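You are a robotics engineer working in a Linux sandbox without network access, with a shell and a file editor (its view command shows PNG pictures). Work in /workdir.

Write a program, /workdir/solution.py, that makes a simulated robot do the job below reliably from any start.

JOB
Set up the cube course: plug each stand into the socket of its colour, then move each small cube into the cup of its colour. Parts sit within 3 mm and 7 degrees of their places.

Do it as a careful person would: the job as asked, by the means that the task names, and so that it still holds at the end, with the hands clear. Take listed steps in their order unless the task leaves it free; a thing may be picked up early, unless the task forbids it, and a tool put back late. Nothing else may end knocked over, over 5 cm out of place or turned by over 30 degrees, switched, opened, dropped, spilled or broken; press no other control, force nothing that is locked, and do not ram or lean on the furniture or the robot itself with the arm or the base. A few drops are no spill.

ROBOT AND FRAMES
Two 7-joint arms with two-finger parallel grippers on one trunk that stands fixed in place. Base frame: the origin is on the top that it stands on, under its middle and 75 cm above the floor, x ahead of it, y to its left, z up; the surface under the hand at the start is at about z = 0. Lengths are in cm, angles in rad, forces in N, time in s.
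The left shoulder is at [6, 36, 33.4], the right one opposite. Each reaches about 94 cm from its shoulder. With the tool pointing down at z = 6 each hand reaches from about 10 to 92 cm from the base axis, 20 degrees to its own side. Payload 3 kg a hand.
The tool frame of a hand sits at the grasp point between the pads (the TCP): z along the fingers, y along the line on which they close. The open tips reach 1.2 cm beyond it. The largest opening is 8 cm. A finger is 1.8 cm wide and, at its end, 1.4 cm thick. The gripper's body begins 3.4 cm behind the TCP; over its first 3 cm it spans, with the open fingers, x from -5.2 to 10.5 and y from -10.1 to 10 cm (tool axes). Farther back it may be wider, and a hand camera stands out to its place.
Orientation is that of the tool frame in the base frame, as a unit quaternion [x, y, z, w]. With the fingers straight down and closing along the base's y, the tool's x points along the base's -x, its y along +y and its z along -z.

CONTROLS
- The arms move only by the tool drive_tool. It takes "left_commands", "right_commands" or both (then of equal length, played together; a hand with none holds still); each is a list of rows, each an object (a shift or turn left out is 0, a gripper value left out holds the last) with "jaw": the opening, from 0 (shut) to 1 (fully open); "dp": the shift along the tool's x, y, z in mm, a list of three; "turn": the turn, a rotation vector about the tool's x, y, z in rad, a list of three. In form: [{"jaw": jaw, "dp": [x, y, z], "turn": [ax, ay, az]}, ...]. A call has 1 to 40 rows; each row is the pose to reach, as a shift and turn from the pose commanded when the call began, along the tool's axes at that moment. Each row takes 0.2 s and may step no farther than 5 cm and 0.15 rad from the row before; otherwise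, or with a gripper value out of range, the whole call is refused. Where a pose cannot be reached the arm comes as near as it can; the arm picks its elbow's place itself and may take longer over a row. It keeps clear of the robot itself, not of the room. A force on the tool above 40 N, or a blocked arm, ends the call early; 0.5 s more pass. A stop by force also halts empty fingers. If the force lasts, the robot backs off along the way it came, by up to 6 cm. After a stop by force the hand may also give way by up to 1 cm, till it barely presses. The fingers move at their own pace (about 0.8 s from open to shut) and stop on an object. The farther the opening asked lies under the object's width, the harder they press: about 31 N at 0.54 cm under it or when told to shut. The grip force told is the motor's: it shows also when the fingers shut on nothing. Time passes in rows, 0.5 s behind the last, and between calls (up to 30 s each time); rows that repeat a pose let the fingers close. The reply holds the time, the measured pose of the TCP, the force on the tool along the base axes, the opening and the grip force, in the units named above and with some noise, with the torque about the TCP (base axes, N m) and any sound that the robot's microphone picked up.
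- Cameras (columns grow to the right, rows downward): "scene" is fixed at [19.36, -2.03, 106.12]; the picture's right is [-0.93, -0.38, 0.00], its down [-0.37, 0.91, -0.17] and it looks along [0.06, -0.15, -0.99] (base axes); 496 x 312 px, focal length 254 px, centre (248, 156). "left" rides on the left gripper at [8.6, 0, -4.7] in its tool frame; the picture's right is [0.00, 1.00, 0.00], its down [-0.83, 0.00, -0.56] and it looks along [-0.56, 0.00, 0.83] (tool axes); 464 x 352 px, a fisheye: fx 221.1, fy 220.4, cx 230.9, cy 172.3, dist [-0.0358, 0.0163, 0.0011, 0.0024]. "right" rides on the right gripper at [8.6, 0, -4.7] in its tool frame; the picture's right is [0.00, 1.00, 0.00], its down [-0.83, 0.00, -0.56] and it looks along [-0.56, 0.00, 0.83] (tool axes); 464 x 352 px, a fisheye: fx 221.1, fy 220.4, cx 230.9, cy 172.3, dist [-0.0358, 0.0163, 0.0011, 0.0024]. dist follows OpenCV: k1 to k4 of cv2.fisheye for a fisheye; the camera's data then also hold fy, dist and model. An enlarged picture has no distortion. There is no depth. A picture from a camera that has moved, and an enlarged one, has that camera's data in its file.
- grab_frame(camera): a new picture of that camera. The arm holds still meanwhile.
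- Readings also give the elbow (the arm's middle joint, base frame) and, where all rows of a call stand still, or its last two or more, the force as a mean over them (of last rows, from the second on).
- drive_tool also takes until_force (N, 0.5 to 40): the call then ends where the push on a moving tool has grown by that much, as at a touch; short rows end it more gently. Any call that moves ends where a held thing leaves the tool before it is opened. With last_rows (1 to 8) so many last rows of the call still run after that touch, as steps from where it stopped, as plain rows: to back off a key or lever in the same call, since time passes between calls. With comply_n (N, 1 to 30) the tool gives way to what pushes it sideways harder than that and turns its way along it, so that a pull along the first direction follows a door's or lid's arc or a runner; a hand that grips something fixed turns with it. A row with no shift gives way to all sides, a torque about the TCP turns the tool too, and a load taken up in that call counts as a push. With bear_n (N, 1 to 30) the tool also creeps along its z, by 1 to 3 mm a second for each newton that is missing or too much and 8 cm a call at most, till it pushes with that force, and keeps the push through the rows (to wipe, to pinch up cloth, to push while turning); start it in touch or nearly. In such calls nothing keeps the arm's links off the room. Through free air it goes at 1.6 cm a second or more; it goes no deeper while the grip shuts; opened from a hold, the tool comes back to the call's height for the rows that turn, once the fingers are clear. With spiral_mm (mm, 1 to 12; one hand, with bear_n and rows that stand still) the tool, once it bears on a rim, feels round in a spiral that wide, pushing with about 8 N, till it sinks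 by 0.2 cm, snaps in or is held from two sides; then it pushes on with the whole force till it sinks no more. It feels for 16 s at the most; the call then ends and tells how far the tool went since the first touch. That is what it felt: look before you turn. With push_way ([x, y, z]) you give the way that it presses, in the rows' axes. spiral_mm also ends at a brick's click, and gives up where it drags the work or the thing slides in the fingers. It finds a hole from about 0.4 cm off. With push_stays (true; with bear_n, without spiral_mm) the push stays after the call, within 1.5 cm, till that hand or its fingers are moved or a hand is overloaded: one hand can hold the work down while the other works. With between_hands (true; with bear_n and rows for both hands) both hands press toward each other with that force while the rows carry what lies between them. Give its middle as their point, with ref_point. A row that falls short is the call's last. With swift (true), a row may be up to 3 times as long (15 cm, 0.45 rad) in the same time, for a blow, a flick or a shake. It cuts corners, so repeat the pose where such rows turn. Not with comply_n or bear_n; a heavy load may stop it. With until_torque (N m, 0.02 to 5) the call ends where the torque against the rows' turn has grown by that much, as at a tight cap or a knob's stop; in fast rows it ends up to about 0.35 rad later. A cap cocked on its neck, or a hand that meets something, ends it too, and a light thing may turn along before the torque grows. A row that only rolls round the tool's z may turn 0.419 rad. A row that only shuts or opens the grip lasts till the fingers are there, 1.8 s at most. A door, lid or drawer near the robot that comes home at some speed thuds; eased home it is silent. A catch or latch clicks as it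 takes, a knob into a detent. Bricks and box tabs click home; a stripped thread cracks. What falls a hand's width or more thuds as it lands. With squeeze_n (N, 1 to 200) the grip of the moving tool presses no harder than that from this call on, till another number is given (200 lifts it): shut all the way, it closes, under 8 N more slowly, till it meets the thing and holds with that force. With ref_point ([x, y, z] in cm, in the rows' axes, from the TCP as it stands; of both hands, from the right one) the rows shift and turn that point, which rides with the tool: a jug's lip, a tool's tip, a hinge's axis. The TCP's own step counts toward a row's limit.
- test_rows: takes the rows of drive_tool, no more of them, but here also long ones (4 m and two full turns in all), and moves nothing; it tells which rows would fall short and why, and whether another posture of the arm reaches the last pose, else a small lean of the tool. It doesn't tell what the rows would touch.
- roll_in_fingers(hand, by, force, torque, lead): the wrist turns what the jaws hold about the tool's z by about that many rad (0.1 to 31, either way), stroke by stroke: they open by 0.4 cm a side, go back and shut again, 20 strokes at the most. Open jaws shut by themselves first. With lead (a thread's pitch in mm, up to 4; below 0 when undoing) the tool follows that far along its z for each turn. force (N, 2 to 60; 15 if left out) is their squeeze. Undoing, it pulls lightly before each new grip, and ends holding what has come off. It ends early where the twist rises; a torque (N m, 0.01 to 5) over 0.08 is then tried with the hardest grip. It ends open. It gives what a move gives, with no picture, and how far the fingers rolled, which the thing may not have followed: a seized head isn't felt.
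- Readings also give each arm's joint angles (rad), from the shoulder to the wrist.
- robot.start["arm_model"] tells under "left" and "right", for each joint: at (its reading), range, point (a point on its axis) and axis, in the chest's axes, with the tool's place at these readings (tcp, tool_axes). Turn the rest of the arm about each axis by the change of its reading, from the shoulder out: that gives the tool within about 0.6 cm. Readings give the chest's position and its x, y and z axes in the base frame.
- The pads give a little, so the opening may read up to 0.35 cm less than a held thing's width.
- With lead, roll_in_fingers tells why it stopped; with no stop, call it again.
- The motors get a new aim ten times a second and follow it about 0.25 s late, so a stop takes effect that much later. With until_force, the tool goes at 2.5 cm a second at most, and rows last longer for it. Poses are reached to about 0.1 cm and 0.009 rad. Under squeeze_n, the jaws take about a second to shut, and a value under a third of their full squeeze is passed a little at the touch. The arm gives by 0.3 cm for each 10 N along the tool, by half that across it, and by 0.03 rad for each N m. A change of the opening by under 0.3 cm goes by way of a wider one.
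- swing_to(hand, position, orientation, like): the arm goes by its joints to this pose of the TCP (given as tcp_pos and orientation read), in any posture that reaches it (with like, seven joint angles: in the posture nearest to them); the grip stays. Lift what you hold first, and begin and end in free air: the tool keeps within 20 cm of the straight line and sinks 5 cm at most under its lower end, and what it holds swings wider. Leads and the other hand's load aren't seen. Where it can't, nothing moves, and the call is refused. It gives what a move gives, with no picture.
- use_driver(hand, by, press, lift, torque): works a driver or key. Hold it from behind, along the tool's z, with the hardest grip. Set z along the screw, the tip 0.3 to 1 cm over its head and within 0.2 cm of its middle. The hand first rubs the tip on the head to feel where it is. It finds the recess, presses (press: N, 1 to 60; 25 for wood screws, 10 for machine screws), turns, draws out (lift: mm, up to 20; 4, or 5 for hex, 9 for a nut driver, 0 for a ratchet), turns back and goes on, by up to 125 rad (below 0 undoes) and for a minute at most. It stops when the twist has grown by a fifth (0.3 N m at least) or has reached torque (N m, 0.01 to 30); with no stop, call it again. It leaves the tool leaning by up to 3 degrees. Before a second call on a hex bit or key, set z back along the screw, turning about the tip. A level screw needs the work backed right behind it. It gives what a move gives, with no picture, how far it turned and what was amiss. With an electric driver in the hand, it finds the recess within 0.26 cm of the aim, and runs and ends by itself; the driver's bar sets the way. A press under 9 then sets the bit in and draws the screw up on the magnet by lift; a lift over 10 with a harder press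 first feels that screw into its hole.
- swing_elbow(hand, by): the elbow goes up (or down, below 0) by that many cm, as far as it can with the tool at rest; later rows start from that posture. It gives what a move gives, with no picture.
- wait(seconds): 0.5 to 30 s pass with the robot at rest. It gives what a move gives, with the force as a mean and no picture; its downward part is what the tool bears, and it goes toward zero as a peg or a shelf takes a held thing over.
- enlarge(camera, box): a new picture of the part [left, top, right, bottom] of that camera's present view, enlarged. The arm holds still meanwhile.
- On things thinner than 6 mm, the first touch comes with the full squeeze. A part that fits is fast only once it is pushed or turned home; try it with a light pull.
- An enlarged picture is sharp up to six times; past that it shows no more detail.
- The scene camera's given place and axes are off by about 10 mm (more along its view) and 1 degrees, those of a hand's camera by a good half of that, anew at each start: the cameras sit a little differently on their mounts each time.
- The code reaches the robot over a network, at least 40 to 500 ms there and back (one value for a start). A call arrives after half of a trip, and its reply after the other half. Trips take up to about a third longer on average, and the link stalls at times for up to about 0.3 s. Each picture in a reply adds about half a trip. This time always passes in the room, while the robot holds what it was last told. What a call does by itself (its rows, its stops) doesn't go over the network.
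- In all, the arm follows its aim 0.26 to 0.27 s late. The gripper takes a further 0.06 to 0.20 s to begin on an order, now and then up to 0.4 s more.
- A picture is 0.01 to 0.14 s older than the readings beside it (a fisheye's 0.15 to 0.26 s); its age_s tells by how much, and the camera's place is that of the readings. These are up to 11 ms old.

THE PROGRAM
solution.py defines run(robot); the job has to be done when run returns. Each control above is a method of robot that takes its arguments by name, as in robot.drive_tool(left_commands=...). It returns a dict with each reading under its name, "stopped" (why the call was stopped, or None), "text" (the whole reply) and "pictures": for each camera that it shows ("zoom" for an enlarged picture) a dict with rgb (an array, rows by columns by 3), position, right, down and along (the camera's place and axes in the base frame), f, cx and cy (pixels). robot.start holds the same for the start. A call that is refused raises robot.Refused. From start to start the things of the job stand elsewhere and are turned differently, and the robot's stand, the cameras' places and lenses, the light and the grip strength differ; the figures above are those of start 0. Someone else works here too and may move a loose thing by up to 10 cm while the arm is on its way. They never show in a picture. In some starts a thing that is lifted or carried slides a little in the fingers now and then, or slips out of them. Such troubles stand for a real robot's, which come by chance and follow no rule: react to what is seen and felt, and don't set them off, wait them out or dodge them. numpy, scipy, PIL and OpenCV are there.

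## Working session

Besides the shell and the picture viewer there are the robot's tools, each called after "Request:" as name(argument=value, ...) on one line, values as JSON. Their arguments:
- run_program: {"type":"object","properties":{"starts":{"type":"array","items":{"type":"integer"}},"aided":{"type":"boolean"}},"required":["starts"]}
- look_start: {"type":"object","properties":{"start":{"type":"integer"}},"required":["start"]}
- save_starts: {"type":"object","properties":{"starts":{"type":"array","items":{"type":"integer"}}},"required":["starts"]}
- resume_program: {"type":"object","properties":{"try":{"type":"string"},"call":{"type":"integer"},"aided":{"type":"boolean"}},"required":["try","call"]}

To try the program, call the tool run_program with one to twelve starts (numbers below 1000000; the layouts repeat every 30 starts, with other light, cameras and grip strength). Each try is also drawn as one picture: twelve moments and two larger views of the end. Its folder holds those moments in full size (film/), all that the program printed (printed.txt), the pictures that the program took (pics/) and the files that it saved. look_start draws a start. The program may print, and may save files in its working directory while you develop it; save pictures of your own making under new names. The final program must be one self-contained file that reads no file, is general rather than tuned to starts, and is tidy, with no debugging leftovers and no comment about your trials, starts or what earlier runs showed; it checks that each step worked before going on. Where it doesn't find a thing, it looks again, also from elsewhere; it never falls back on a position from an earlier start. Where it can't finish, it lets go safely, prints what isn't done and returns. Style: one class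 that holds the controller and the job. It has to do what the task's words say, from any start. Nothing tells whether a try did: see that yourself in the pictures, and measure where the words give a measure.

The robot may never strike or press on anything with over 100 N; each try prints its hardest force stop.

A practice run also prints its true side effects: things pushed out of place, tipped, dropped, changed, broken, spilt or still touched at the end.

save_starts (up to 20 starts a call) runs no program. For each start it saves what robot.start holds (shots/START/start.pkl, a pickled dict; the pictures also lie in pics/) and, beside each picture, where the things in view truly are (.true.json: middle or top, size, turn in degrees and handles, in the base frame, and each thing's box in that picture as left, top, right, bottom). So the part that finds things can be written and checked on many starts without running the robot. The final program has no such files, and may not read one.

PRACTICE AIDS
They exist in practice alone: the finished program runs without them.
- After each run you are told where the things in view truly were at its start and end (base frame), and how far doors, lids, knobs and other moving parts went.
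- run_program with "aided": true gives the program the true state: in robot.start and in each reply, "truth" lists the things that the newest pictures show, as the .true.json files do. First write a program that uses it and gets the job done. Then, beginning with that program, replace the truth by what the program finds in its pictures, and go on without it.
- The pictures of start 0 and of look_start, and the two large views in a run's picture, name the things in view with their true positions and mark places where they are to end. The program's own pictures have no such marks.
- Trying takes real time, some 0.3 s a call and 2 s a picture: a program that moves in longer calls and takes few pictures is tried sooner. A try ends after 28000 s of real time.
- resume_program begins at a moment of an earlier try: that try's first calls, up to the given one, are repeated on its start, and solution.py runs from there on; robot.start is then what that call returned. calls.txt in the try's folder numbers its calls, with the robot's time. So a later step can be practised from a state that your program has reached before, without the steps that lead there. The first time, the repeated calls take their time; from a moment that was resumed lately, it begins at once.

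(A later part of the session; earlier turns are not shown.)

View /workdir/v/s.png

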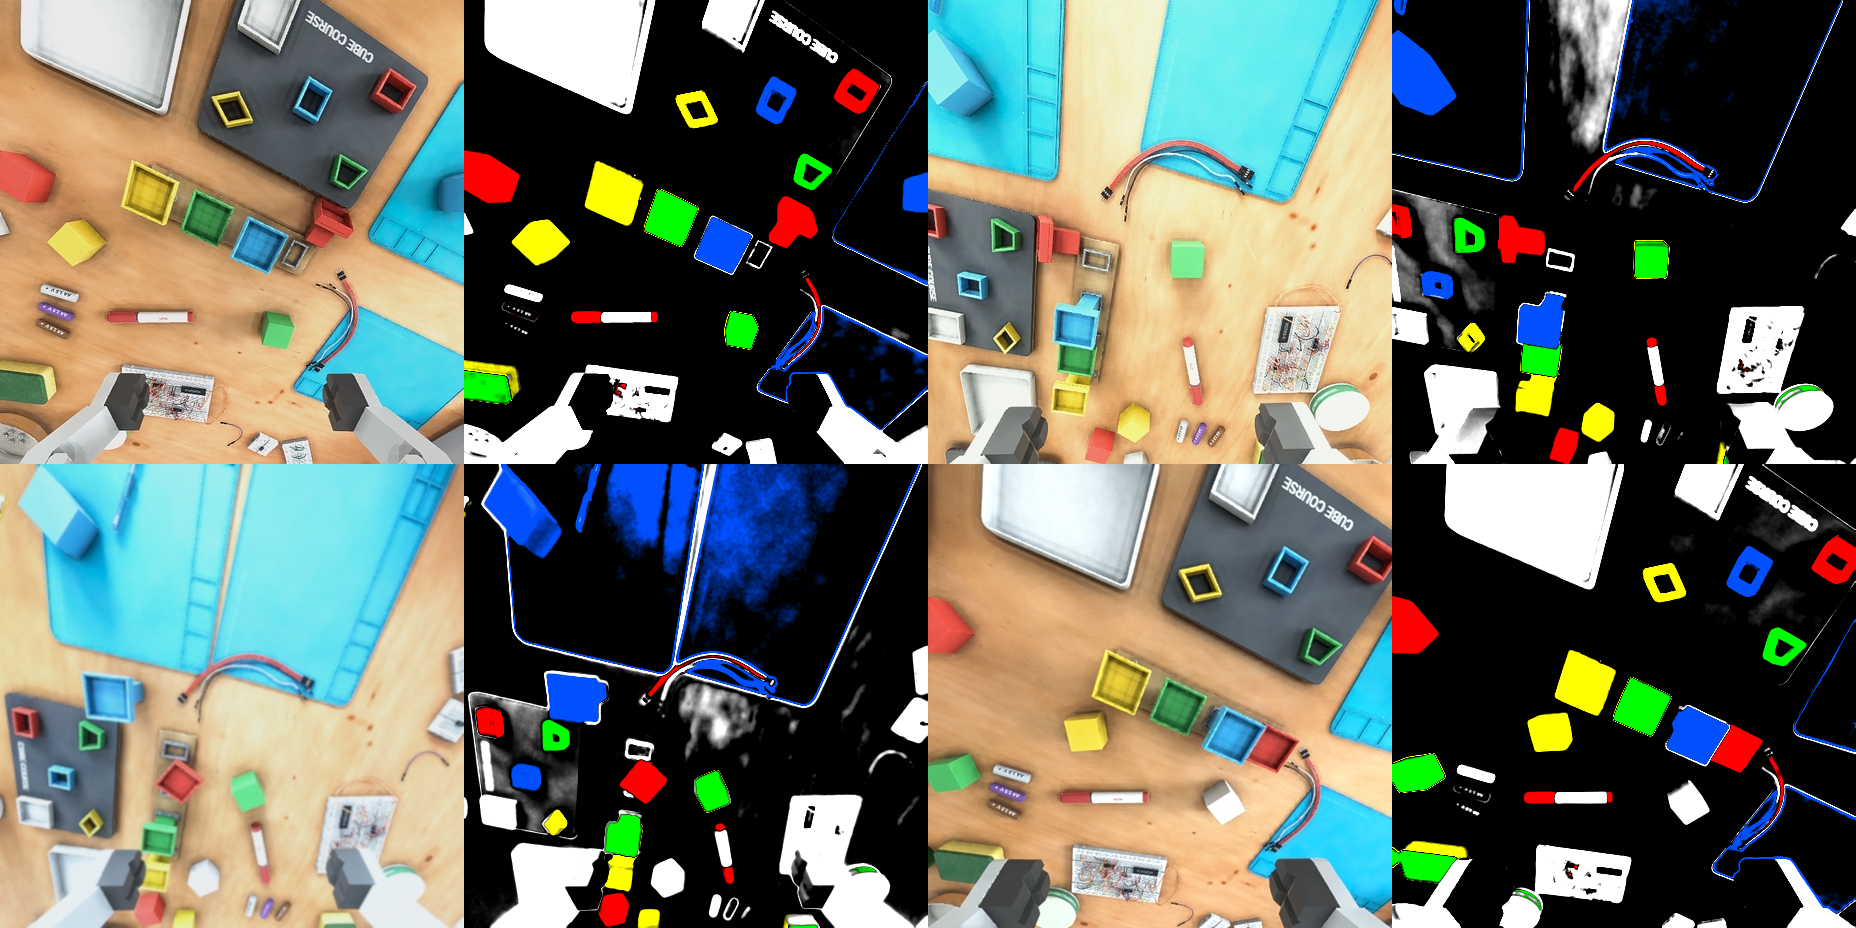

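```bash
cd /workdir && ls -la && cat build.sh && cat p1_geo.py
```

```text
total 50804
drwxr-xr-x  7 agent agent     4096 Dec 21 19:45 .
drwxr-xr-x 22 root  root      4096 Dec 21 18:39 ..
-rw-r--r--  1 agent agent 49794114 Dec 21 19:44 D.pkl
-rw-r--r--  1 agent agent  1927184 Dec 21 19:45 X.pkl
-rw-r--r--  1 agent agent     2686 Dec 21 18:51 base.py
-rwxr-xr-x  1 agent agent      272 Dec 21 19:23 build.sh
-rw-r--r--  1 agent agent     1085 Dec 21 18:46 common.py
-rw-r--r--  1 agent agent     1158 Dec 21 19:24 dv.py
-rw-r--r--  1 agent agent      944 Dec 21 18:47 e1.py
-rw-r--r--  1 agent agent     1287 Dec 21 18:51 e2.py
-rw-r--r--  1 agent agent     1455 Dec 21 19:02 e3.py
-rw-r--r--  1 agent agent     2105 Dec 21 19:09 e4.py
-rw-r--r--  1 agent agent     1910 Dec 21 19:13 e5.py
-rw-r--r--  1 agent agent     3682 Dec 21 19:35 e6.py
-rw-r--r--  1 agent agent     3422 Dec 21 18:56 fit0.py
-rw-r--r--  1 agent agent      913 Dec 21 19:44 lab.py
-rw-r--r--  1 agent agent     2163 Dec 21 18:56 m1.py
-rw-r--r--  1 agent agent     2245 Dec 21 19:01 m1b.py
-rw-r--r--  1 agent agent     2036 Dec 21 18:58 m2.py
-rw-r--r--  1 agent agent     2037 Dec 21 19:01 m2b.py
-rw-r--r--  1 agent agent    58405 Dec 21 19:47 main.py
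-rw-r--r--  1 agent agent      606 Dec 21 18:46 mont.py
-rw-r--r--  1 agent agent    15788 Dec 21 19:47 p1_geo.py
-rw-r--r--  1 agent agent    17525 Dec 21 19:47 p2_vis.py
-rw-r--r--  1 agent agent    25088 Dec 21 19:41 p3_job.py
drwxr-xr-x  2 agent agent     4096 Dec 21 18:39 pics
drwxr-xr-x 16 agent agent     4096 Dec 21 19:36 runs
-rw-r--r--  1 agent agent      742 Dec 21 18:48 sheet.py
drwxr-xr-x 32 agent agent     4096 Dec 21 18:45 shots
-rw-r--r--  1 agent agent    33964 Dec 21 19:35 solution.py
drwxr-xr-x  3 agent agent     4096 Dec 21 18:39 start0
-rw-r--r--  1 agent agent      363 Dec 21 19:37 t1.py
-rw-r--r--  1 agent agent     1326 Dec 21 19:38 t2.py
-rw-r--r--  1 agent agent     1196 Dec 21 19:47 t3.py
-rw-r--r--  1 agent agent      414 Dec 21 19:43 t4.py
-rw-r--r--  1 agent agent     1267 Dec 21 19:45 t5.py
-rw-r--r--  1 agent agent     1231 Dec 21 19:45 t6.py
-rw-r--r--  1 agent agent      660 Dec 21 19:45 tr.py
drwxr-xr-x  2 agent agent     4096 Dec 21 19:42 v
#!/bin/sh
# usage: build.sh [dbg]
cd /workdir
{ cat p1_geo.py; echo; echo; cat p2_vis.py; if [ -f p3_job.py ]; then echo; echo; cat p3_job.py; fi; } > main.py
if [ "$1" = dbg ]; then cat main.py dbg.py > solution.py; elif [ "$1" = final ]; then cp main.py solution.py; fi
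"""Sets up the cube course: the stands go into their sockets, then the cubes into their cups.

Things are found by fitting their known shapes to the colour outlines in the hand cameras'
pictures; each camera is first calibrated on the course plate. One arm works at a time while the
other is parked. Lengths are in cm, poses are 4 x 4 matrices in the base frame.
"""
import heapq
import itertools
from types import SimpleNamespace as Record

import cv2
import numpy as np
from scipy.ndimage import gaussian_filter1d
from scipy.spatial.transform import Rotation

# ---------------------------------------------------------------------------------- the parts

COLOURS = ("red", "green", "yellow", "blue", "white")
STANDS = [(colour, "stand") for colour in ("blue", "yellow", "green", "red")]
CUBES = [(colour, "cube") for colour in ("white", "red", "green", "yellow", "blue")]
PLATE = ("course", "plate")

CUBE, CUP, CUP_HEIGHT, CUP_DEPTH = 4.0, 4.7, 1.4, 1.0
PLATE_SIZE, PLATE_TOP, SOCKET_TOP, WHITE_CUP_TOP = (15.0, 22.0), 1.2, 2.6, 2.4
HOLDER_TOP, SOCKET_PLAY, SOCKET_WALL, CHAMFER, BEVEL = 1.5, 0.04, 0.34, 0.14, 0.04
PLACES = {"blue": (0.0, 0.0), "red": (-4.4, 7.6), "green": (4.4, 7.6),
          "yellow": (4.4, -7.6), "white": (-4.4, -7.6)}
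PEGS = {"red": [(-0.8, -1.4), (0.8, -1.4), (0.8, 1.4), (-0.8, 1.4)],
        "green": [(-1.0, -1.5), (1.0, -0.8), (1.0, 0.8), (-1.0, 1.5)],
        "yellow": [(0.0, -1.8), (1.2, 0.0), (0.0, 1.8), (-1.2, 0.0)],
        "blue": [(-1.1, -1.1), (1.1, -1.1), (1.1, 1.1), (-1.1, 1.1)]}
STAND_HEIGHT = {"red": 4.8, "green": 6.0, "yellow": 7.2, "blue": 8.4}
PEG_PERIOD = {"red": 180, "green": 360, "yellow": 180, "blue": 90}

# ---------------------------------------------------------------------------------- the robot

DOWN = np.diag([-1.0, 1.0, -1.0])
MAX_OPENING, FINGER_GAP, PAD_MIDDLE, HOVER = 8.0, 0.65, 0.35, 6.0
ARMS = {
    "left": Record(shoulder=np.array([6.0, 36.0, 33.4]), side=1,
                   ready=[0.85, -0.05, 0.0, 2.2, 0.0, 0.9, -0.5],
                   parked=[0.2, -0.5, 0.0, 2.45, 0.0, 1.2, -0.5]),
    "right": Record(shoulder=np.array([6.0, -36.0, 33.4]), side=-1,
                    ready=[-0.1, -0.3, 0.0, 2.45, 0.0, 1.0, -0.7],
                    parked=[0.4, -0.3, -1.35, 2.05, -0.3, 1.1, -0.8]),
}
HAND_BODY = [((-2.1, -10.2, -6.0), (2.1, 10.2, -3.4)),
             ((-3.1, -10.2, -10.6), (3.1, 10.2, -6.0)),
             ((-5.2, -1.6, -8.0), (-2.0, 1.6, -4.1)),
             ((7.0, -1.5, -8.0), (10.7, 1.5, -4.3)),
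             ((2.0, -0.8, -10.0), (7.0, 0.8, -6.0)),
             ((-6.0, -6.0, -26.0), (6.0, 6.0, -10.6))]
CLUTTER_TOP = 2.5
WORK_AREA = np.array([[8.0, -72.0], [78.0, 36.0]])

# A solid has eight corners: a ring of four below and the same ring above.
FACES = np.array([(3, 2, 1, 0), (4, 5, 6, 7), (0, 1, 5, 4), (1, 2, 6, 5), (2, 3, 7, 6), (3, 0, 4, 7)])
EDGES = [(a, b, [f for f, face in enumerate(FACES) if a in face and b in face])
         for a, b in itertools.combinations(range(8), 2)
         if sum(a in face and b in face for face in FACES) == 2]


# ---------------------------------------------------------------------------------- geometry

def frame(position=(0, 0, 0), rotation=np.eye(3)):
    pose = np.eye(4)
    pose[:3, :3], pose[:3, 3] = rotation, position
    return pose


def turn(axis, degrees):
    return Rotation.from_euler(axis, degrees, degrees=True).as_matrix()


def spin(degrees):
    return frame(rotation=turn("z", degrees))


def rotvec(rotation):
    return Rotation.from_matrix(rotation[:3, :3]).as_rotvec()


def from_rotvec(vector):
    return Rotation.from_rotvec(vector).as_matrix()


def apply(pose, points):
    return points @ pose[:3, :3].T + pose[:3, 3]


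def raised(pose, height):
    return frame((0, 0, height)) @ pose


def unit(vectors):
    return vectors / (np.linalg.norm(vectors, axis=-1, keepdims=True) + 1e-12)


def wrap(degrees):
    return (degrees + 180) % 360 - 180


def gap(a, b):
    """Distance and angle (degrees) between two poses."""
    return (np.linalg.norm(a[:3, 3] - b[:3, 3]),
            np.degrees(np.linalg.norm(rotvec(a[:3, :3].T @ b[:3, :3]))))


def yaw_of(rotation):
    """The part of a rotation that is about the vertical, in degrees."""
    return np.degrees(np.arctan2(rotation[1, 0] - rotation[0, 1], rotation[0, 0] + rotation[1, 1]))


def tilt_of(pose):
    return np.degrees(np.arccos(np.clip(pose[2, 2], -1, 1)))


def lean_of(tool):
    return 180 - tilt_of(tool)


def levelled(pose, noise=2.5):
    """Drops a tilt so small that it is only noise."""
    return frame(pose[:3, 3], turn("z", yaw_of(pose))) if tilt_of(pose) < noise else pose


def square(side):
    return np.array([(-1, -1), (1, -1), (1, 1), (-1, 1)]) * np.asarray(side) / 2


def grown(outline, margin):
    sides = np.roll(outline, -1, 0) - outline
    normals = unit(np.c_[sides[:, 1], -sides[:, 0]])
    before = np.roll(normals, 1, 0)
    return outline + margin * (normals + before) / (1 + (normals * before).sum(1))[:, None]


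def prism(outline, bottom, top):
    return np.r_[np.c_[outline, np.ones(4) * bottom], np.c_[outline, np.ones(4) * top]]


def block(low, high):
    low, high = np.asarray(low), np.asarray(high)
    return prism(square(high[:2] - low[:2]) + (low[:2] + high[:2]) / 2, low[2], high[2])


def face_planes(solids):
    """Outward normals and offsets of the six faces of each solid."""
    quads = solids[:, FACES]
    normals = unit(np.cross(quads[:, :, 2] - quads[:, :, 0], quads[:, :, 3] - quads[:, :, 1]))
    return normals, (normals * quads.mean(2)).sum(-1)


def ray_depths(solids, origin, rays):
    """For each ray and solid, the multiple of the ray at which it enters (inf if it misses)."""
    normals, offsets = face_planes(solids)
    slope = np.einsum("sfk,rk->rsf", normals, rays)
    reach = (offsets - normals @ origin) / np.where(abs(slope) < 1e-9, 1e-9, slope)
    enter = np.where(slope < 0, reach, -np.inf).max(2)
    leave = np.where(slope >= 0, reach, np.inf).min(2)
    return np.where((enter < leave) & (leave > 0), enter, np.inf)


def surface_points(solid, step):
    points = []
    for a, b, c, d in solid[FACES]:
        u = np.linspace(0, 1, int(np.linalg.norm(b - a) / step) + 2)[:, None, None]
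        v = np.linspace(0, 1, int(np.linalg.norm(d - a) / step) + 2)[None, :, None]
        points.append(((a + u * (b - a)) * (1 - v) + (d + u * (c - d)) * v).reshape(-1, 3))
    return np.concatenate(points)


def make_shape(parts, uncoloured=()):
    """Prepares (colour, solid) parts for outline fitting and for clearance checks."""
    solids = np.array([solid for _, solid in parts])
    points, tangents, owners, faces = [], [], [], []
    for (index, solid), (a, b, adjacent) in itertools.product(enumerate(solids), EDGES):
        side = solid[b] - solid[a]
        length = np.linalg.norm(side)
        for along in np.linspace(0.2, length - 0.2, int(length / 0.25)) if length > 0.8 else ():
            points.append(solid[a] + side * along / length)
            tangents.append(side / length)
            owners.append(index)
            faces.append(adjacent)
    skins = [surface_points(solid, 1.2) for solid in solids]
    return Record(solids=solids, colours=np.array([COLOURS.index(c) for c, _ in parts]),
                  points=np.array(points), tangents=np.array(tangents),
                  owners=np.array(owners), faces=np.array(faces),
                  core=np.concatenate([0.75 * s + 0.25 * s.mean(0) for s in skins]),
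                  cloud=np.concatenate([surface_points(s, 0.7) for s in [*solids, *uncoloured]]))


def plate_shape():
    """Origin: under the middle of the plate."""
    parts = [("white", prism(square(CUP) + PLACES["white"], PLATE_TOP + BEVEL, WHITE_CUP_TOP - 2 * BEVEL))]
    for colour, peg in PEGS.items():
        hole = grown(np.array(peg), SOCKET_PLAY) + PLACES[colour]
        rim = grown(hole, SOCKET_WALL)
        tops = np.repeat([SOCKET_TOP - BEVEL, SOCKET_TOP - BEVEL - CHAMFER], 2)
        for i in range(4):
            wall = [rim[i - 1], rim[i], hole[i], hole[i - 1]]
            parts.append((colour, prism(wall, PLATE_TOP + BEVEL, tops)))
    return make_shape(parts, [prism(square(PLATE_SIZE), PLATE_TOP - 0.1, PLATE_TOP)])


def stand_shape(colour):
    """Origin: the middle of the cup's rim, with the peg along -z."""
    return make_shape([(colour, prism(square(CUP + BEVEL / 2), BEVEL - CUP_HEIGHT, -BEVEL)),
                       (colour, prism(PEGS[colour], BEVEL - STAND_HEIGHT[colour], BEVEL - CUP_HEIGHT))])


def cube_shape(colour):
    """Origin: the middle of the top face."""
    return make_shape([(colour, prism(square(CUBE - BEVEL / 2), BEVEL / 4 - CUBE, -BEVEL / 4))])


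SHAPES = {PLATE: plate_shape(), **{name: stand_shape(name[0]) for name in STANDS},
          **{name: cube_shape(name[0]) for name in CUBES}}


def width_of(name):
    return CUBE if name in CUBES else CUP


def height_of(name):
    return CUBE if name in CUBES else STAND_HEIGHT[name[0]]


def period_of(name):
    """The turn (degrees) about its axis after which a thing looks the same."""
    return 90 if name in CUBES else PEG_PERIOD[name[0]]


def on_bench(name, rotation):
    """The pose with this rotation in which the thing rests at z = 0."""
    return frame((0, 0, -(SHAPES[name].solids @ rotation[2]).min()), rotation)


def resting_poses(name):
    """The ways in which a thing can rest, each as a list over its turns about the vertical."""
    ways = [(np.eye(3), period_of(name), 10)]
    if name in STANDS:
        ways.append((turn("y", 180), period_of(name), 15))
        for side in range(0, period_of(name), 90):
            peg = np.array(PEGS[name[0]]) @ turn("z", side)[0, :2]
            slope = np.arctan2(CUP / 2 - peg.max(), height_of(name) - CUP_HEIGHT)
            ways.append((turn("y", 90 - np.degrees(slope)) @ turn("z", side), 360, 12))
    return [[on_bench(name, turn("z", yaw) @ rotation) for yaw in range(0, span, step)]
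            for rotation, span, step in ways]


def finger_boxes(opening):
    """(low, high) corners of boxes round both fingers, in the tool frame."""
    steps = [(0.9, 0.0, 1.4, -0.6, 1.2), (1.0, 0.1, 2.0, -1.6, -0.6), (1.1, 0.5, 2.7, -3.4, -1.6)]
    boxes = []
    for half, inner, outer, back, front in steps:
        boxes.append(((-half, opening / 2 + inner, back), (half, opening / 2 + outer, front)))
        boxes.append(((-half, -opening / 2 - outer, back), (half, -opening / 2 - inner, front)))
    return boxes


def load_boxes(name, grip):
    """Boxes round the parts of a held thing, in the tool frame."""
    return [(solid.min(0), solid.max(0)) for solid in apply(grip, SHAPES[name].solids)]


def squared_up(grip):
    """A grip after the shutting fingers have centred the thing and turned its sides to the pads."""
    axis = abs(grip[1, :3]).argmax()
    side = grip[:3, axis] * np.sign(grip[1, axis])
    return frame(grip[:3, 3] * (1, 0, 1), from_rotvec(np.cross(side, (0, 1, 0))) @ grip[:3, :3])


def box_distance(boxes, pose, points):
    """The least distance from boxes that ride on a pose to a cloud of points."""
    local = (points - pose[:3, 3]) @ pose[:3, :3]
    low, high = np.array(boxes).transpose(1, 0, 2)
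    local = local[((local > low.min(0) - 3) & (local < high.max(0) + 3)).all(1), None]
    outside = np.maximum(np.maximum(low - local, local - high), 0)
    return np.sqrt((outside ** 2).sum(2).min(initial=9.0))


def lowest(boxes, pose):
    return (np.array(boxes) * pose[2, :3]).min(1).sum(1).min() + pose[2, 3]


def column(centre, radius, top):
    angle, z = np.meshgrid(np.radians(np.arange(0, 360, 8)), np.arange(0.0, top, 1.5))
    return np.c_[centre[0] + radius * np.cos(angle.ravel()),
                 centre[1] + radius * np.sin(angle.ravel()), z.ravel()]


ROBOT_FEET = np.concatenate([column((0, 0), 6.0, 30)] + [column(arm.shoulder, radius, top)
                            for arm in ARMS.values() for radius, top in ((10.0, 13), (7.0, 30))])


def wrist_of(hand, tool):
    """Roughly where the middle of the wrist lies for a pose of the tool."""
    axis = tool[:3, 2]
    flange = tool[:3, 3] - 20.7 * axis
    inward = ARMS[hand].shoulder - flange
    return flange + 8.8 * unit(inward - axis * (inward @ axis))


def heading_of(hand, tool):
    """The tool's yaw (degrees), unwrapped so as to lie within the travel of the last joint,
    and how far that is from the middle of this travel."""
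    x, y, _ = tool[:3, 3] - ARMS[hand].shoulder
    middle = np.degrees(np.arctan2(y, x)) - 45 * ARMS[hand].side
    twist = wrap(yaw_of(tool[:3, :3] @ DOWN) - middle)
    return middle + twist, twist


def strain(hand, tool):
    """A rough cost of a pose for an arm: infinite where it can't be reached."""
    stretch = np.linalg.norm(wrist_of(hand, tool) - ARMS[hand].shoulder)
    twist = abs(heading_of(hand, tool)[1])
    if not 21.5 < stretch < 71.0 or twist > 155:
        return np.inf
    return (twist / 110) ** 2 + max(stretch - 68, 25 - stretch, 0) / 3 + (lean_of(tool) / 15) ** 1.5


def between(hand, start, end, shares):
    """Poses on the way from start to end: round the shoulder, turning the way the wrist can follow."""
    shoulder, ends = ARMS[hand].shoulder, []
    for pose in (start, end):
        x, y, z = pose[:3, 3] - shoulder
        yaw = heading_of(hand, pose)[0]
        ends.append(np.r_[np.hypot(x, y), np.arctan2(y, x), z, yaw, rotvec(turn("z", -yaw) @ pose[:3, :3] @ DOWN)])
    if gap(start, end)[1] < 25:
        ends[1][3] = ends[0][3] + wrap(ends[1][3] - ends[0][3])
    return [frame(shoulder + (radius * np.cos(azimuth), radius * np.sin(azimuth), z),
                  turn("z", yaw) @ from_rotvec(lean) @ DOWN)
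            for radius, azimuth, z, yaw, *lean in ends[0] + np.outer(shares, ends[1] - ends[0])]


def eased(hand, start, end):
    """Poses from start to end, one for each row, that begin and end gently."""
    rough = between(hand, start, end, np.linspace(0, 1, 9))
    length, angle = 8 * np.max([gap(a, b) for a, b in zip(rough, rough[1:])], axis=0)
    count = int(np.pi / 2 * max(length / 4.0, angle / 6.5)) + 1
    return between(hand, start, end, (1 - np.cos(np.linspace(0, np.pi, count + 1)[1:])) / 2)


def grips(name, pose):
    """(cost, grip) for the ways to take a thing by two opposite sides; a grip is its pose in the tool frame."""
    depths = {0.9: 0.0, 0.0: 1.2} if name in CUBES else {0.7: 0.0}
    for azimuth in range(0, 360, 90):
        if abs((pose @ spin(azimuth))[2, 1]) > 0.4:
            continue
        leans = (0, -10, 10, -20, 20, -30, 30) if tilt_of(pose) < 20 else range(-90, 91, 5)
        for lean, shift, depth in itertools.product(leans, (0, -0.7, 0.7, -1.3, 1.3), depths):
            tool = spin(azimuth) @ frame((shift, 0, -depth), turn("y", lean) @ DOWN) @ frame((0, 0, -PAD_MIDDLE))
            if lean_of(pose @ tool) < 52:
                yield depths[depth] + shift ** 2, np.linalg.inv(tool)


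def cheapest(options, extra_cost):
    """The feasible options in the order of their whole cost; extra_cost is only worked out when needed."""
    heap = [(option.cost, False, index) for index, option in enumerate(options) if option.cost < np.inf]
    heapq.heapify(heap)
    while heap and heap[0][0] < np.inf:
        cost, whole, index = heapq.heappop(heap)
        if whole:
            yield options[index]
        else:
            heapq.heappush(heap, (cost + extra_cost(options[index]), True, index))


def tool_at(model, angles, chest):
    """The tool's pose at these joint angles."""
    pose = frame(chest)
    for axis, point, change in zip(model["axis"], model["point"], np.subtract(angles, model["at"])):
        pose = pose @ frame(point, from_rotvec(unit(np.array(axis)) * change)) @ frame(np.negative(point))
    return pose @ frame(model["tcp"], np.transpose(model["tool_axes"]))
```

```bash
cd /workdir && cat p2_vis.py
```

```text
# ---------------------------------------------------------------------------------- vision

DARK, BARE = 5, 6

# How far (cm) from a predicted outline its edge is sought, pass by pass.
FAR, NEAR = (1.0, 0.6, 0.3, 0.15, 0.1), (0.3, 0.15, 0.1)

# How far a pose may be off before it is fitted: three shifts (cm) and three turns (rad).
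LOOSE = (2.0, 2.0, 0.6, 0.15, 0.15, 0.3)
RESTING = (2.0, 2.0, 0.4, 0.01, 0.01, 0.3)
KNOWN = (0.3, 0.3, 0.15, 0.02, 0.02, 0.05)
FIXED = (0.1, 0.1, 0.02, 0.001, 0.001, 0.01)
LEVEL = (2.0, 2.0, 0.1, 0.002, 0.002, 0.2)
PINCHED = (0.5, 0.1, 0.5, 0.01, 0.15, 0.02)


def ramp(values, zero, one):
    return np.clip((values - zero) / (one - zero), 0, 1)


def colour_maps(rgb):
    """How well each pixel matches each of COLOURS, a dark plate and a bare bench or mat (0 to 1)."""
    hue, saturation, value = cv2.split(cv2.cvtColor(rgb / 255, cv2.COLOR_RGB2HSV))
    value = value / max(np.percentile(value, 85), 0.05)

    def near(centre, full, none):
        return ramp(abs(wrap(hue - centre)), none, full)

    # Bright light bleaches a colour and shifts its hue; these two measures stay about the same.
    yellowness, blueness = hue + 60 * saturation, hue - 55 * np.minimum(saturation, 0.8)
    wood = ramp(abs(yellowness - 62), 15, 9) * near(42, 21, 26) * ramp(saturation, 0.14, 0.22)
    bluish = near(198, 21, 28) * np.maximum(ramp(saturation, 0.38, 0.5), ramp(saturation * value, 0.2, 0.3))
    on_mat = (bluish > 0.9) & (blueness < 157)
    mat = min(np.median(blueness[on_mat]), 154) if on_mat.mean() > 0.05 else 147
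    lit = ramp(value, 0.08, 0.16)
    return np.dstack([near(2, 9, 16) * ramp(saturation, 0.33, 0.45) * lit,
                      near(128, 27, 45) * ramp(saturation, 0.25, 0.37) * lit,
                      near(54, 14, 19) * ramp(yellowness, 72, 80) * ramp(saturation, 0.25, 0.35) * lit,
                      bluish * ramp(blueness - mat, 2.5, 6.5) * lit,
                      ramp(saturation, 0.32, 0.2) * ramp(value, 0.45, 0.58) * (1 - wood),
                      ramp(saturation, 0.45, 0.33) * ramp(value, 0.66, 0.54),
                      np.maximum(wood, bluish)]).astype(np.float32)


def make_view(picture, nominal, mount):
    """An enlarged (pinhole) picture, with the camera's nominal pose corrected by its mount's error."""
    rgb = cv2.GaussianBlur(picture["rgb"].astype(np.float32), (0, 0), 0.7)
    return Record(rgb=rgb, maps=colour_maps(rgb), size=np.array(rgb.shape[1::-1]), f=picture["f"],
                  centre=np.array([picture["cx"], picture["cy"]]),
                  nominal=nominal, pose=nominal @ mount, own=np.zeros((0, 8, 3)), things={})


def camera_pose(picture):
    axes = np.array([picture["right"], picture["down"], picture["along"]]).T
    return frame(picture["position"], Rotation.from_matrix(axes).as_matrix())


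def project(view, points):
    local = (points - view.pose[:3, 3]) @ view.pose[:3, :3]
    return view.centre + view.f * local[..., :2] / np.maximum(local[..., 2:], 0.5)


def rays_through(view, pixels):
    return np.c_[(pixels - view.centre) / view.f, np.ones(len(pixels))] @ view.pose[:3, :3].T


def at_height(view, pixel, z):
    ray = rays_through(view, np.array([pixel]))[0]
    return view.pose[:3, 3] + ray * (z - view.pose[2, 3]) / min(ray[2], -0.05)


def depth_of(view, points):
    return np.maximum((points - view.pose[:3, 3]) @ view.pose[:3, 2], 0.5)


def in_frame(view, pixels):
    return ((pixels > 4) & (pixels < view.size - 5)).all(-1)


def sample(image, pixels):
    pixels = pixels.astype(np.float32)
    return cv2.remap(image, pixels[..., 0], pixels[..., 1], cv2.INTER_LINEAR, borderMode=cv2.BORDER_REPLICATE)


def others_in(view, name):
    """The solids of the hand and of all other known things, with their colours (-1: none)."""
    solids, colours = [view.own], [np.full(len(view.own), -1)]
    for other, pose in view.things.items():
        if other != name:
            solids.append(apply(pose, SHAPES[other].solids))
            colours.append(SHAPES[other].colours)
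    return np.concatenate(solids), np.concatenate(colours)


def outline(view, name, pose):
    """The points of a thing's outline that should show as colour edges, and their share of all."""
    shape, eye = SHAPES[name], view.pose[:3, 3]
    solids = apply(pose, shape.solids)
    normals, offsets = face_planes(solids)
    facing = (normals @ eye > offsets)[shape.owners[:, None], shape.faces]
    index = np.flatnonzero(facing[:, 0] != facing[:, 1])
    points, owners = apply(pose, shape.points[index]), shape.owners[index]
    pixels, depths = project(view, points), depth_of(view, points)
    along = project(view, points + 0.05 * shape.tangents[index] @ pose[:3, :3].T) - pixels
    outward = unit(np.c_[along[:, 1], -along[:, 0]])
    outward *= np.sign((outward * (pixels - project(view, solids.mean(1))[owners])).sum(1))[:, None]
    rays = rays_through(view, pixels + 2 * outward)
    outer = np.isinf(ray_depths(solids, eye, rays)).all(1)
    if name in STANDS and tilt_of(pose) < 10 and solids[..., 2].min() > 0.35:
        outer &= points[:, 2] > HOLDER_TOP
    keep = outer & in_frame(view, pixels)
    others, colours = others_in(view, name)
    if len(others):
        hits = ray_depths(others, eye, rays[keep])
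        same = colours == shape.colours[owners[keep], None]
        keep[keep] = ~((hits < depths[keep, None]) | (same & np.isfinite(hits))).any(1)
    return Record(points=shape.points[index[keep]], colours=shape.colours[owners[keep]],
                  pixels=pixels[keep], outward=outward[keep], scale=view.f / depths[keep],
                  share=keep.sum() / max(outer.sum(), 1))


def find_edges(view, line, reach):
    """For each outline point, the offset (px) of the best colour edge within reach (cm),
    and how surely the thing's colour ends there (0 to 1)."""
    radius = np.ceil(np.clip(reach * np.median(line.scale), 2.5, 40))
    steps = np.arange(-radius - 3, radius + 3.1, 0.5)
    pixels = line.pixels[:, None] + steps[:, None] * line.outward[:, None]
    match = np.zeros(pixels.shape[:2])
    for colour in np.unique(line.colours):
        match[line.colours == colour] = sample(view.maps[..., colour], pixels[line.colours == colour])
    slope = 2 * np.linalg.norm(gaussian_filter1d(sample(view.rgb, pixels), 1.2, axis=1, order=1), axis=2)
    response = slope[:, 6:-6] * match[:, :-12] * (1 - 0.85 * match[:, 12:])
    best = (response / (1 + 0.5 * (steps[6:-6] / radius) ** 2)).argmax(1)
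    rows = np.arange(len(best))
    before, peak, after = (slope[rows, best + 6 + k] for k in (-1, 0, 1))
    fine = np.clip((before - after) / np.minimum(before - 2 * peak + after, -1e-6) / 4, -0.5, 0.5)
    sure = (response[rows, best] > 2.5) * (1 - 0.7 * ramp(match[rows, best + 12], 0.5, 1.0))
    return steps[best + 6] + fine, sure


def fit(name, pose, views, spread, reaches=NEAR, axes=np.eye(3), calibrate=False):
    """Refines a pose on the outlines in the views. spread: how far it may be off (3 shifts, 3 turns,
    along the given axes). With calibrate, the common mount error of the views is refined too."""
    anchor, pose = pose, pose.copy()
    mount = np.linalg.inv(views[0].nominal) @ views[0].pose
    mount_spread = [1, 1, 1, 0.02, 0.02, 0.02] if calibrate else [1e-6] * 6
    prior = np.diag(1 / np.r_[spread, mount_spread])
    prior[:6, :6] = prior[:6, :6] @ np.kron(np.eye(2), axes.T)
    for reach in reaches:
        found = []
        for view in views:
            line = outline(view, name, pose)
            if len(line.points) > 5:
                offsets, sure = find_edges(view, line, reach)
                edge = line.pixels + offsets[:, None] * line.outward
                found.append((view, line, edge, sure * np.sqrt(25 / max(sure.sum(), 25))))
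        for _ in range(4):
            drift = np.r_[pose[:3, 3] - anchor[:3, 3], rotvec(pose[:3, :3] @ anchor[:3, :3].T),
                          mount[:3, 3] * calibrate, rotvec(mount) * calibrate]
            rows, errors = [prior], [prior @ drift]
            for view, line, edge, weight in found:
                points, camera = apply(pose, line.points), view.pose[:3, :3]
                pixels = project(view, points)
                error = ((pixels - edge) * line.outward).sum(1) / line.scale
                pull = np.c_[line.outward, -(line.outward * (pixels - view.centre)).sum(1) / view.f] @ camera.T
                noise = 0.012 + 0.6 / line.scale
                weight = weight / noise / np.sqrt(1 + (error / np.maximum(reach / 3, noise)) ** 2)
                rows.append(weight[:, None] * np.c_[pull, np.cross(points - pose[:3, 3], pull), -pull @ camera,
                                                    -np.cross(points - view.pose[:3, 3], pull) @ camera])
                errors.append(weight * error)
            rows = np.concatenate(rows)
            step = -np.linalg.solve(rows.T @ rows, rows.T @ np.concatenate(errors))
            pose = frame(pose[:3, 3] + step[:3], from_rotvec(step[3:6]) @ pose[:3, :3])
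            if calibrate:
                mount = mount @ frame(step[6:9], from_rotvec(step[9:]))
                for view in views:
                    view.pose = view.nominal @ mount
    return pose


def agreement(view, name, pose, tolerance=0.05):
    """How well a picture bears out a pose (0 to 1), and the share of the outline that it can show."""
    line = outline(view, name, pose)
    if len(line.points) < 8:
        return 0.0, 0.0
    offsets, sure = find_edges(view, line, 2 * tolerance + 0.1)
    score = np.mean(sure * np.exp(-(offsets / (0.8 + tolerance * line.scale)) ** 2 / 2))
    if name != PLATE:
        core = apply(pose, SHAPES[name].core)
        pixels, eye = project(view, core), view.pose[:3, 3]
        shown = in_frame(view, pixels)
        others = others_in(view, name)[0]
        if len(others):
            shown &= ray_depths(others, eye, core - eye).min(1) > 1
        if shown.any():
            score *= ramp(sample(view.maps[..., SHAPES[name].colours[0]], pixels[None, shown]).mean(), 0.4, 0.85)
    return score, line.share


def paint(size, corners):
    """A mask of the convex hulls of sets of pixels."""
    mask = np.zeros(tuple(size[::-1]), np.uint8)
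    for pixels in np.clip(corners, -4000, 4000):
        cv2.fillConvexPoly(mask, cv2.convexHull(np.round(pixels * 16).astype(np.int32)), 1, shift=4)
    return mask


def guesses(view, name):
    """Rough poses of a thing, from matching its silhouettes to the unexplained blobs of its colour."""
    shape = SHAPES[name]
    match = view.maps[..., shape.colours[0]]
    others, colours = others_in(view, name)
    explained = cv2.dilate(paint(view.size, project(view, others[colours == shape.colours[0]])), np.ones((5, 5))) > 0
    covered = paint(view.size, project(view, others)) > 0
    evidence = np.where(explained | (covered & (match < 0.5)), 0, 2 * match - 1).astype(np.float32)
    hand = paint(view.size, project(view, view.own)) > 0
    evidence[hand] = 0
    solid = cv2.morphologyEx((evidence > 0).astype(np.uint8), cv2.MORPH_OPEN, np.ones((5, 5)))
    _, _, stats, middles = cv2.connectedComponentsWithStats(solid)
    found = []
    for (left, top, width, height, area), middle in zip(stats[1:], middles[1:]):
        spot = at_height(view, middle, height_of(name) / 2)
        scale = view.f / depth_of(view, spot)
        if not 6 < area / scale ** 2 < 300 or (spot[:2] < WORK_AREA[0]).any() or (spot[:2] > WORK_AREA[1]).any():
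            continue
        shrink, corner = 5 / scale, np.array([left, top]) - 8 * scale
        size = np.int32((np.array([width, height]) + 16 * scale) * shrink)
        patch = cv2.warpAffine(evidence, np.c_[np.eye(2) * shrink, -corner * shrink], tuple(size))
        for way in resting_poses(name):
            ranked = []
            for rest in way:
                pose = frame(spot * (1, 1, 0)) @ rest
                pixels = project(view, apply(pose, shape.solids)) * shrink
                origin = pixels.min((0, 1)) - 4
                inside = paint(np.int32(np.minimum(pixels.max((0, 1)) - origin + 5, size)), pixels - origin)
                ring = cv2.dilate(inside, np.ones((7, 7))) - inside
                votes = (cv2.matchTemplate(patch, inside.astype(np.float32), cv2.TM_CCORR)
                         - cv2.matchTemplate(np.maximum(patch, 0), ring.astype(np.float32), cv2.TM_CCORR))
                _, best, _, where = cv2.minMaxLoc(votes)
                pixel = project(view, pose[:3, 3]) + (where - origin) / shrink + corner
                ranked.append((best / max(inside.sum(), 1), frame(at_height(view, pixel, pose[2, 3]), pose[:3, :3])))
            found.append(max(ranked, key=lambda guess: guess[0]))
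    found.sort(key=lambda guess: -guess[0])
    return [pose for score, pose in found[:4] if score > max(0.3, found[0][0] - 0.3)]


def refine(name, pose, views, spread, reaches=FAR, axes=np.eye(3)):
    """Fits a pose, and for a stand picks the quarter turn of its cup that suits the peg best."""
    def merit(option):
        scores, shares = np.transpose([agreement(view, name, option, 0.03) for view in views])
        return scores @ shares / (shares.sum() + 1e-6) + 0.01 * (option is options[0])

    pose = fit(name, pose, views, spread, reaches, axes)
    options = [pose @ spin(angle) for angle in range(0, period_of(name), 90)]
    best = max(options, key=merit) if len(options) > 1 else pose
    return pose if best is options[0] else fit(name, best, views, spread, NEAR, axes)


def evidence(name, pose, views):
    """How strongly the views speak for a pose (up to 0.4 each), less a margin for an unlikely one."""
    scores, shares = np.transpose([agreement(view, name, pose) for view in views])
    foot = apply(pose, SHAPES[name].solids)[..., 2].min()
    oddness = 0.1 * (8 < tilt_of(pose) < 50) + 0.15 * (tilt_of(pose) > 110) + ramp(foot, -0.5, -1.5)
    return ramp(shares, 0.1, 0.6) @ np.maximum(scores - 0.6, -0.25) - oddness


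def settle(name, pose, views, spread, reaches=FAR):
    """Refines a pose, keeping an upright thing upright unless it then fits badly."""
    if 8 < tilt_of(pose) < 170:
        return refine(name, pose, views, spread[:3] + LOOSE[3:], reaches)
    return refine(name, levelled(pose, 8), views, spread, reaches)


def locate(name, views, hints):
    """The best (evidence, pose) for a thing in the views, beginning with the hinted poses."""
    best = (0.0, None)
    starts = itertools.chain(([views[-1]], hint) for hint in hints)
    starts = itertools.chain(starts, (([view], guess) for view in views[::-1] for guess in guesses(view, name)))
    for (view,), start in starts:
        pose = settle(name, start, [view], RESTING)
        score, share = agreement(view, name, pose)
        if score > 0.4 or share < 0.3:
            pose = settle(name, pose, views, RESTING)
            for option in (pose, refine(name, pose, views, LOOSE, FAR[1:])):
                best = max(best, (evidence(name, option, views) - 0.1 * (option is not pose), option),
                           key=lambda found: found[0])
        if best[0] > 1.0:
            break
    return best


def top_view(view, middle, half, z, per_cm):
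    """Pixel places of a level square grid (rows along y, columns along x), and its points."""
    steps = np.arange(-half, half, 1 / per_cm)
    points = np.dstack([*np.meshgrid(middle[0] + steps, middle[1] + steps), np.full((len(steps),) * 2, z)])
    return project(view, points), points


def guess_plate(view):
    """A rough pose of the course plate, from its dark top and the places of its colours."""
    per_cm, half = 2, 14
    pixels, points = top_view(view, at_height(view, view.size / 2, 0), 34, SOCKET_TOP - 0.6, per_cm)
    maps = [sample(view.maps[..., k], pixels) * in_frame(view, pixels) for k in range(DARK + 1)]
    size, best = np.array([2 * half * per_cm + 1] * 2), (-np.inf, None)
    for yaw in range(0, 360, 4):
        def stencil(corners):
            mask = paint(size, [(corners @ turn("z", yaw)[:2, :2].T + half) * per_cm]).astype(np.float32)
            return mask / mask.sum()

        stencils = [stencil(square(3.5) + PLACES[colour]) for colour in COLOURS]
        stencils.append(4 * stencil(square(PLATE_SIZE)) - 2 * stencil(square(PLATE_SIZE) * 1.15))
        votes = sum(np.minimum(cv2.matchTemplate(np.float32(m), s, cv2.TM_CCORR), 0.7 if k < DARK else 9)
                    for k, (m, s) in enumerate(zip(maps, stencils)))
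        _, score, _, (col, row) = cv2.minMaxLoc(votes)
        if score > best[0]:
            best = score, frame(points[row + half * per_cm, col + half * per_cm] * (1, 1, 0), turn("z", yaw))
    return best[1]


def bare_spots(view, middle):
    """Points on the bench with nothing round them, the roomiest first."""
    per_cm = 4
    pixels, points = top_view(view, middle, 24, 0.0, per_cm)
    rgb = cv2.GaussianBlur(sample(view.rgb, pixels), (0, 0), 0.8)
    change = cv2.morphologyEx(rgb, cv2.MORPH_GRADIENT, np.ones((3, 3))).sum(2) / (rgb.sum(2) + 30)
    taken = paint(view.size, project(view, others_in(view, None)[0])).astype(np.float32)
    bare = (sample(view.maps[..., BARE], pixels) > 0.5) & (change < 0.11) & in_frame(view, pixels)
    bare &= sample(taken, pixels) < 0.5
    room = cv2.distanceTransform(np.pad(bare, 1).astype(np.uint8), cv2.DIST_L2, 5)[1:-1, 1:-1] / per_cm
    spots = []
    while room.max() > 3.4 and len(spots) < 12:
        spots.append(points[np.unravel_index(room.argmax(), room.shape)])
        room[np.linalg.norm(points - spots[-1], axis=2) < 4] = 0
    return spots
```

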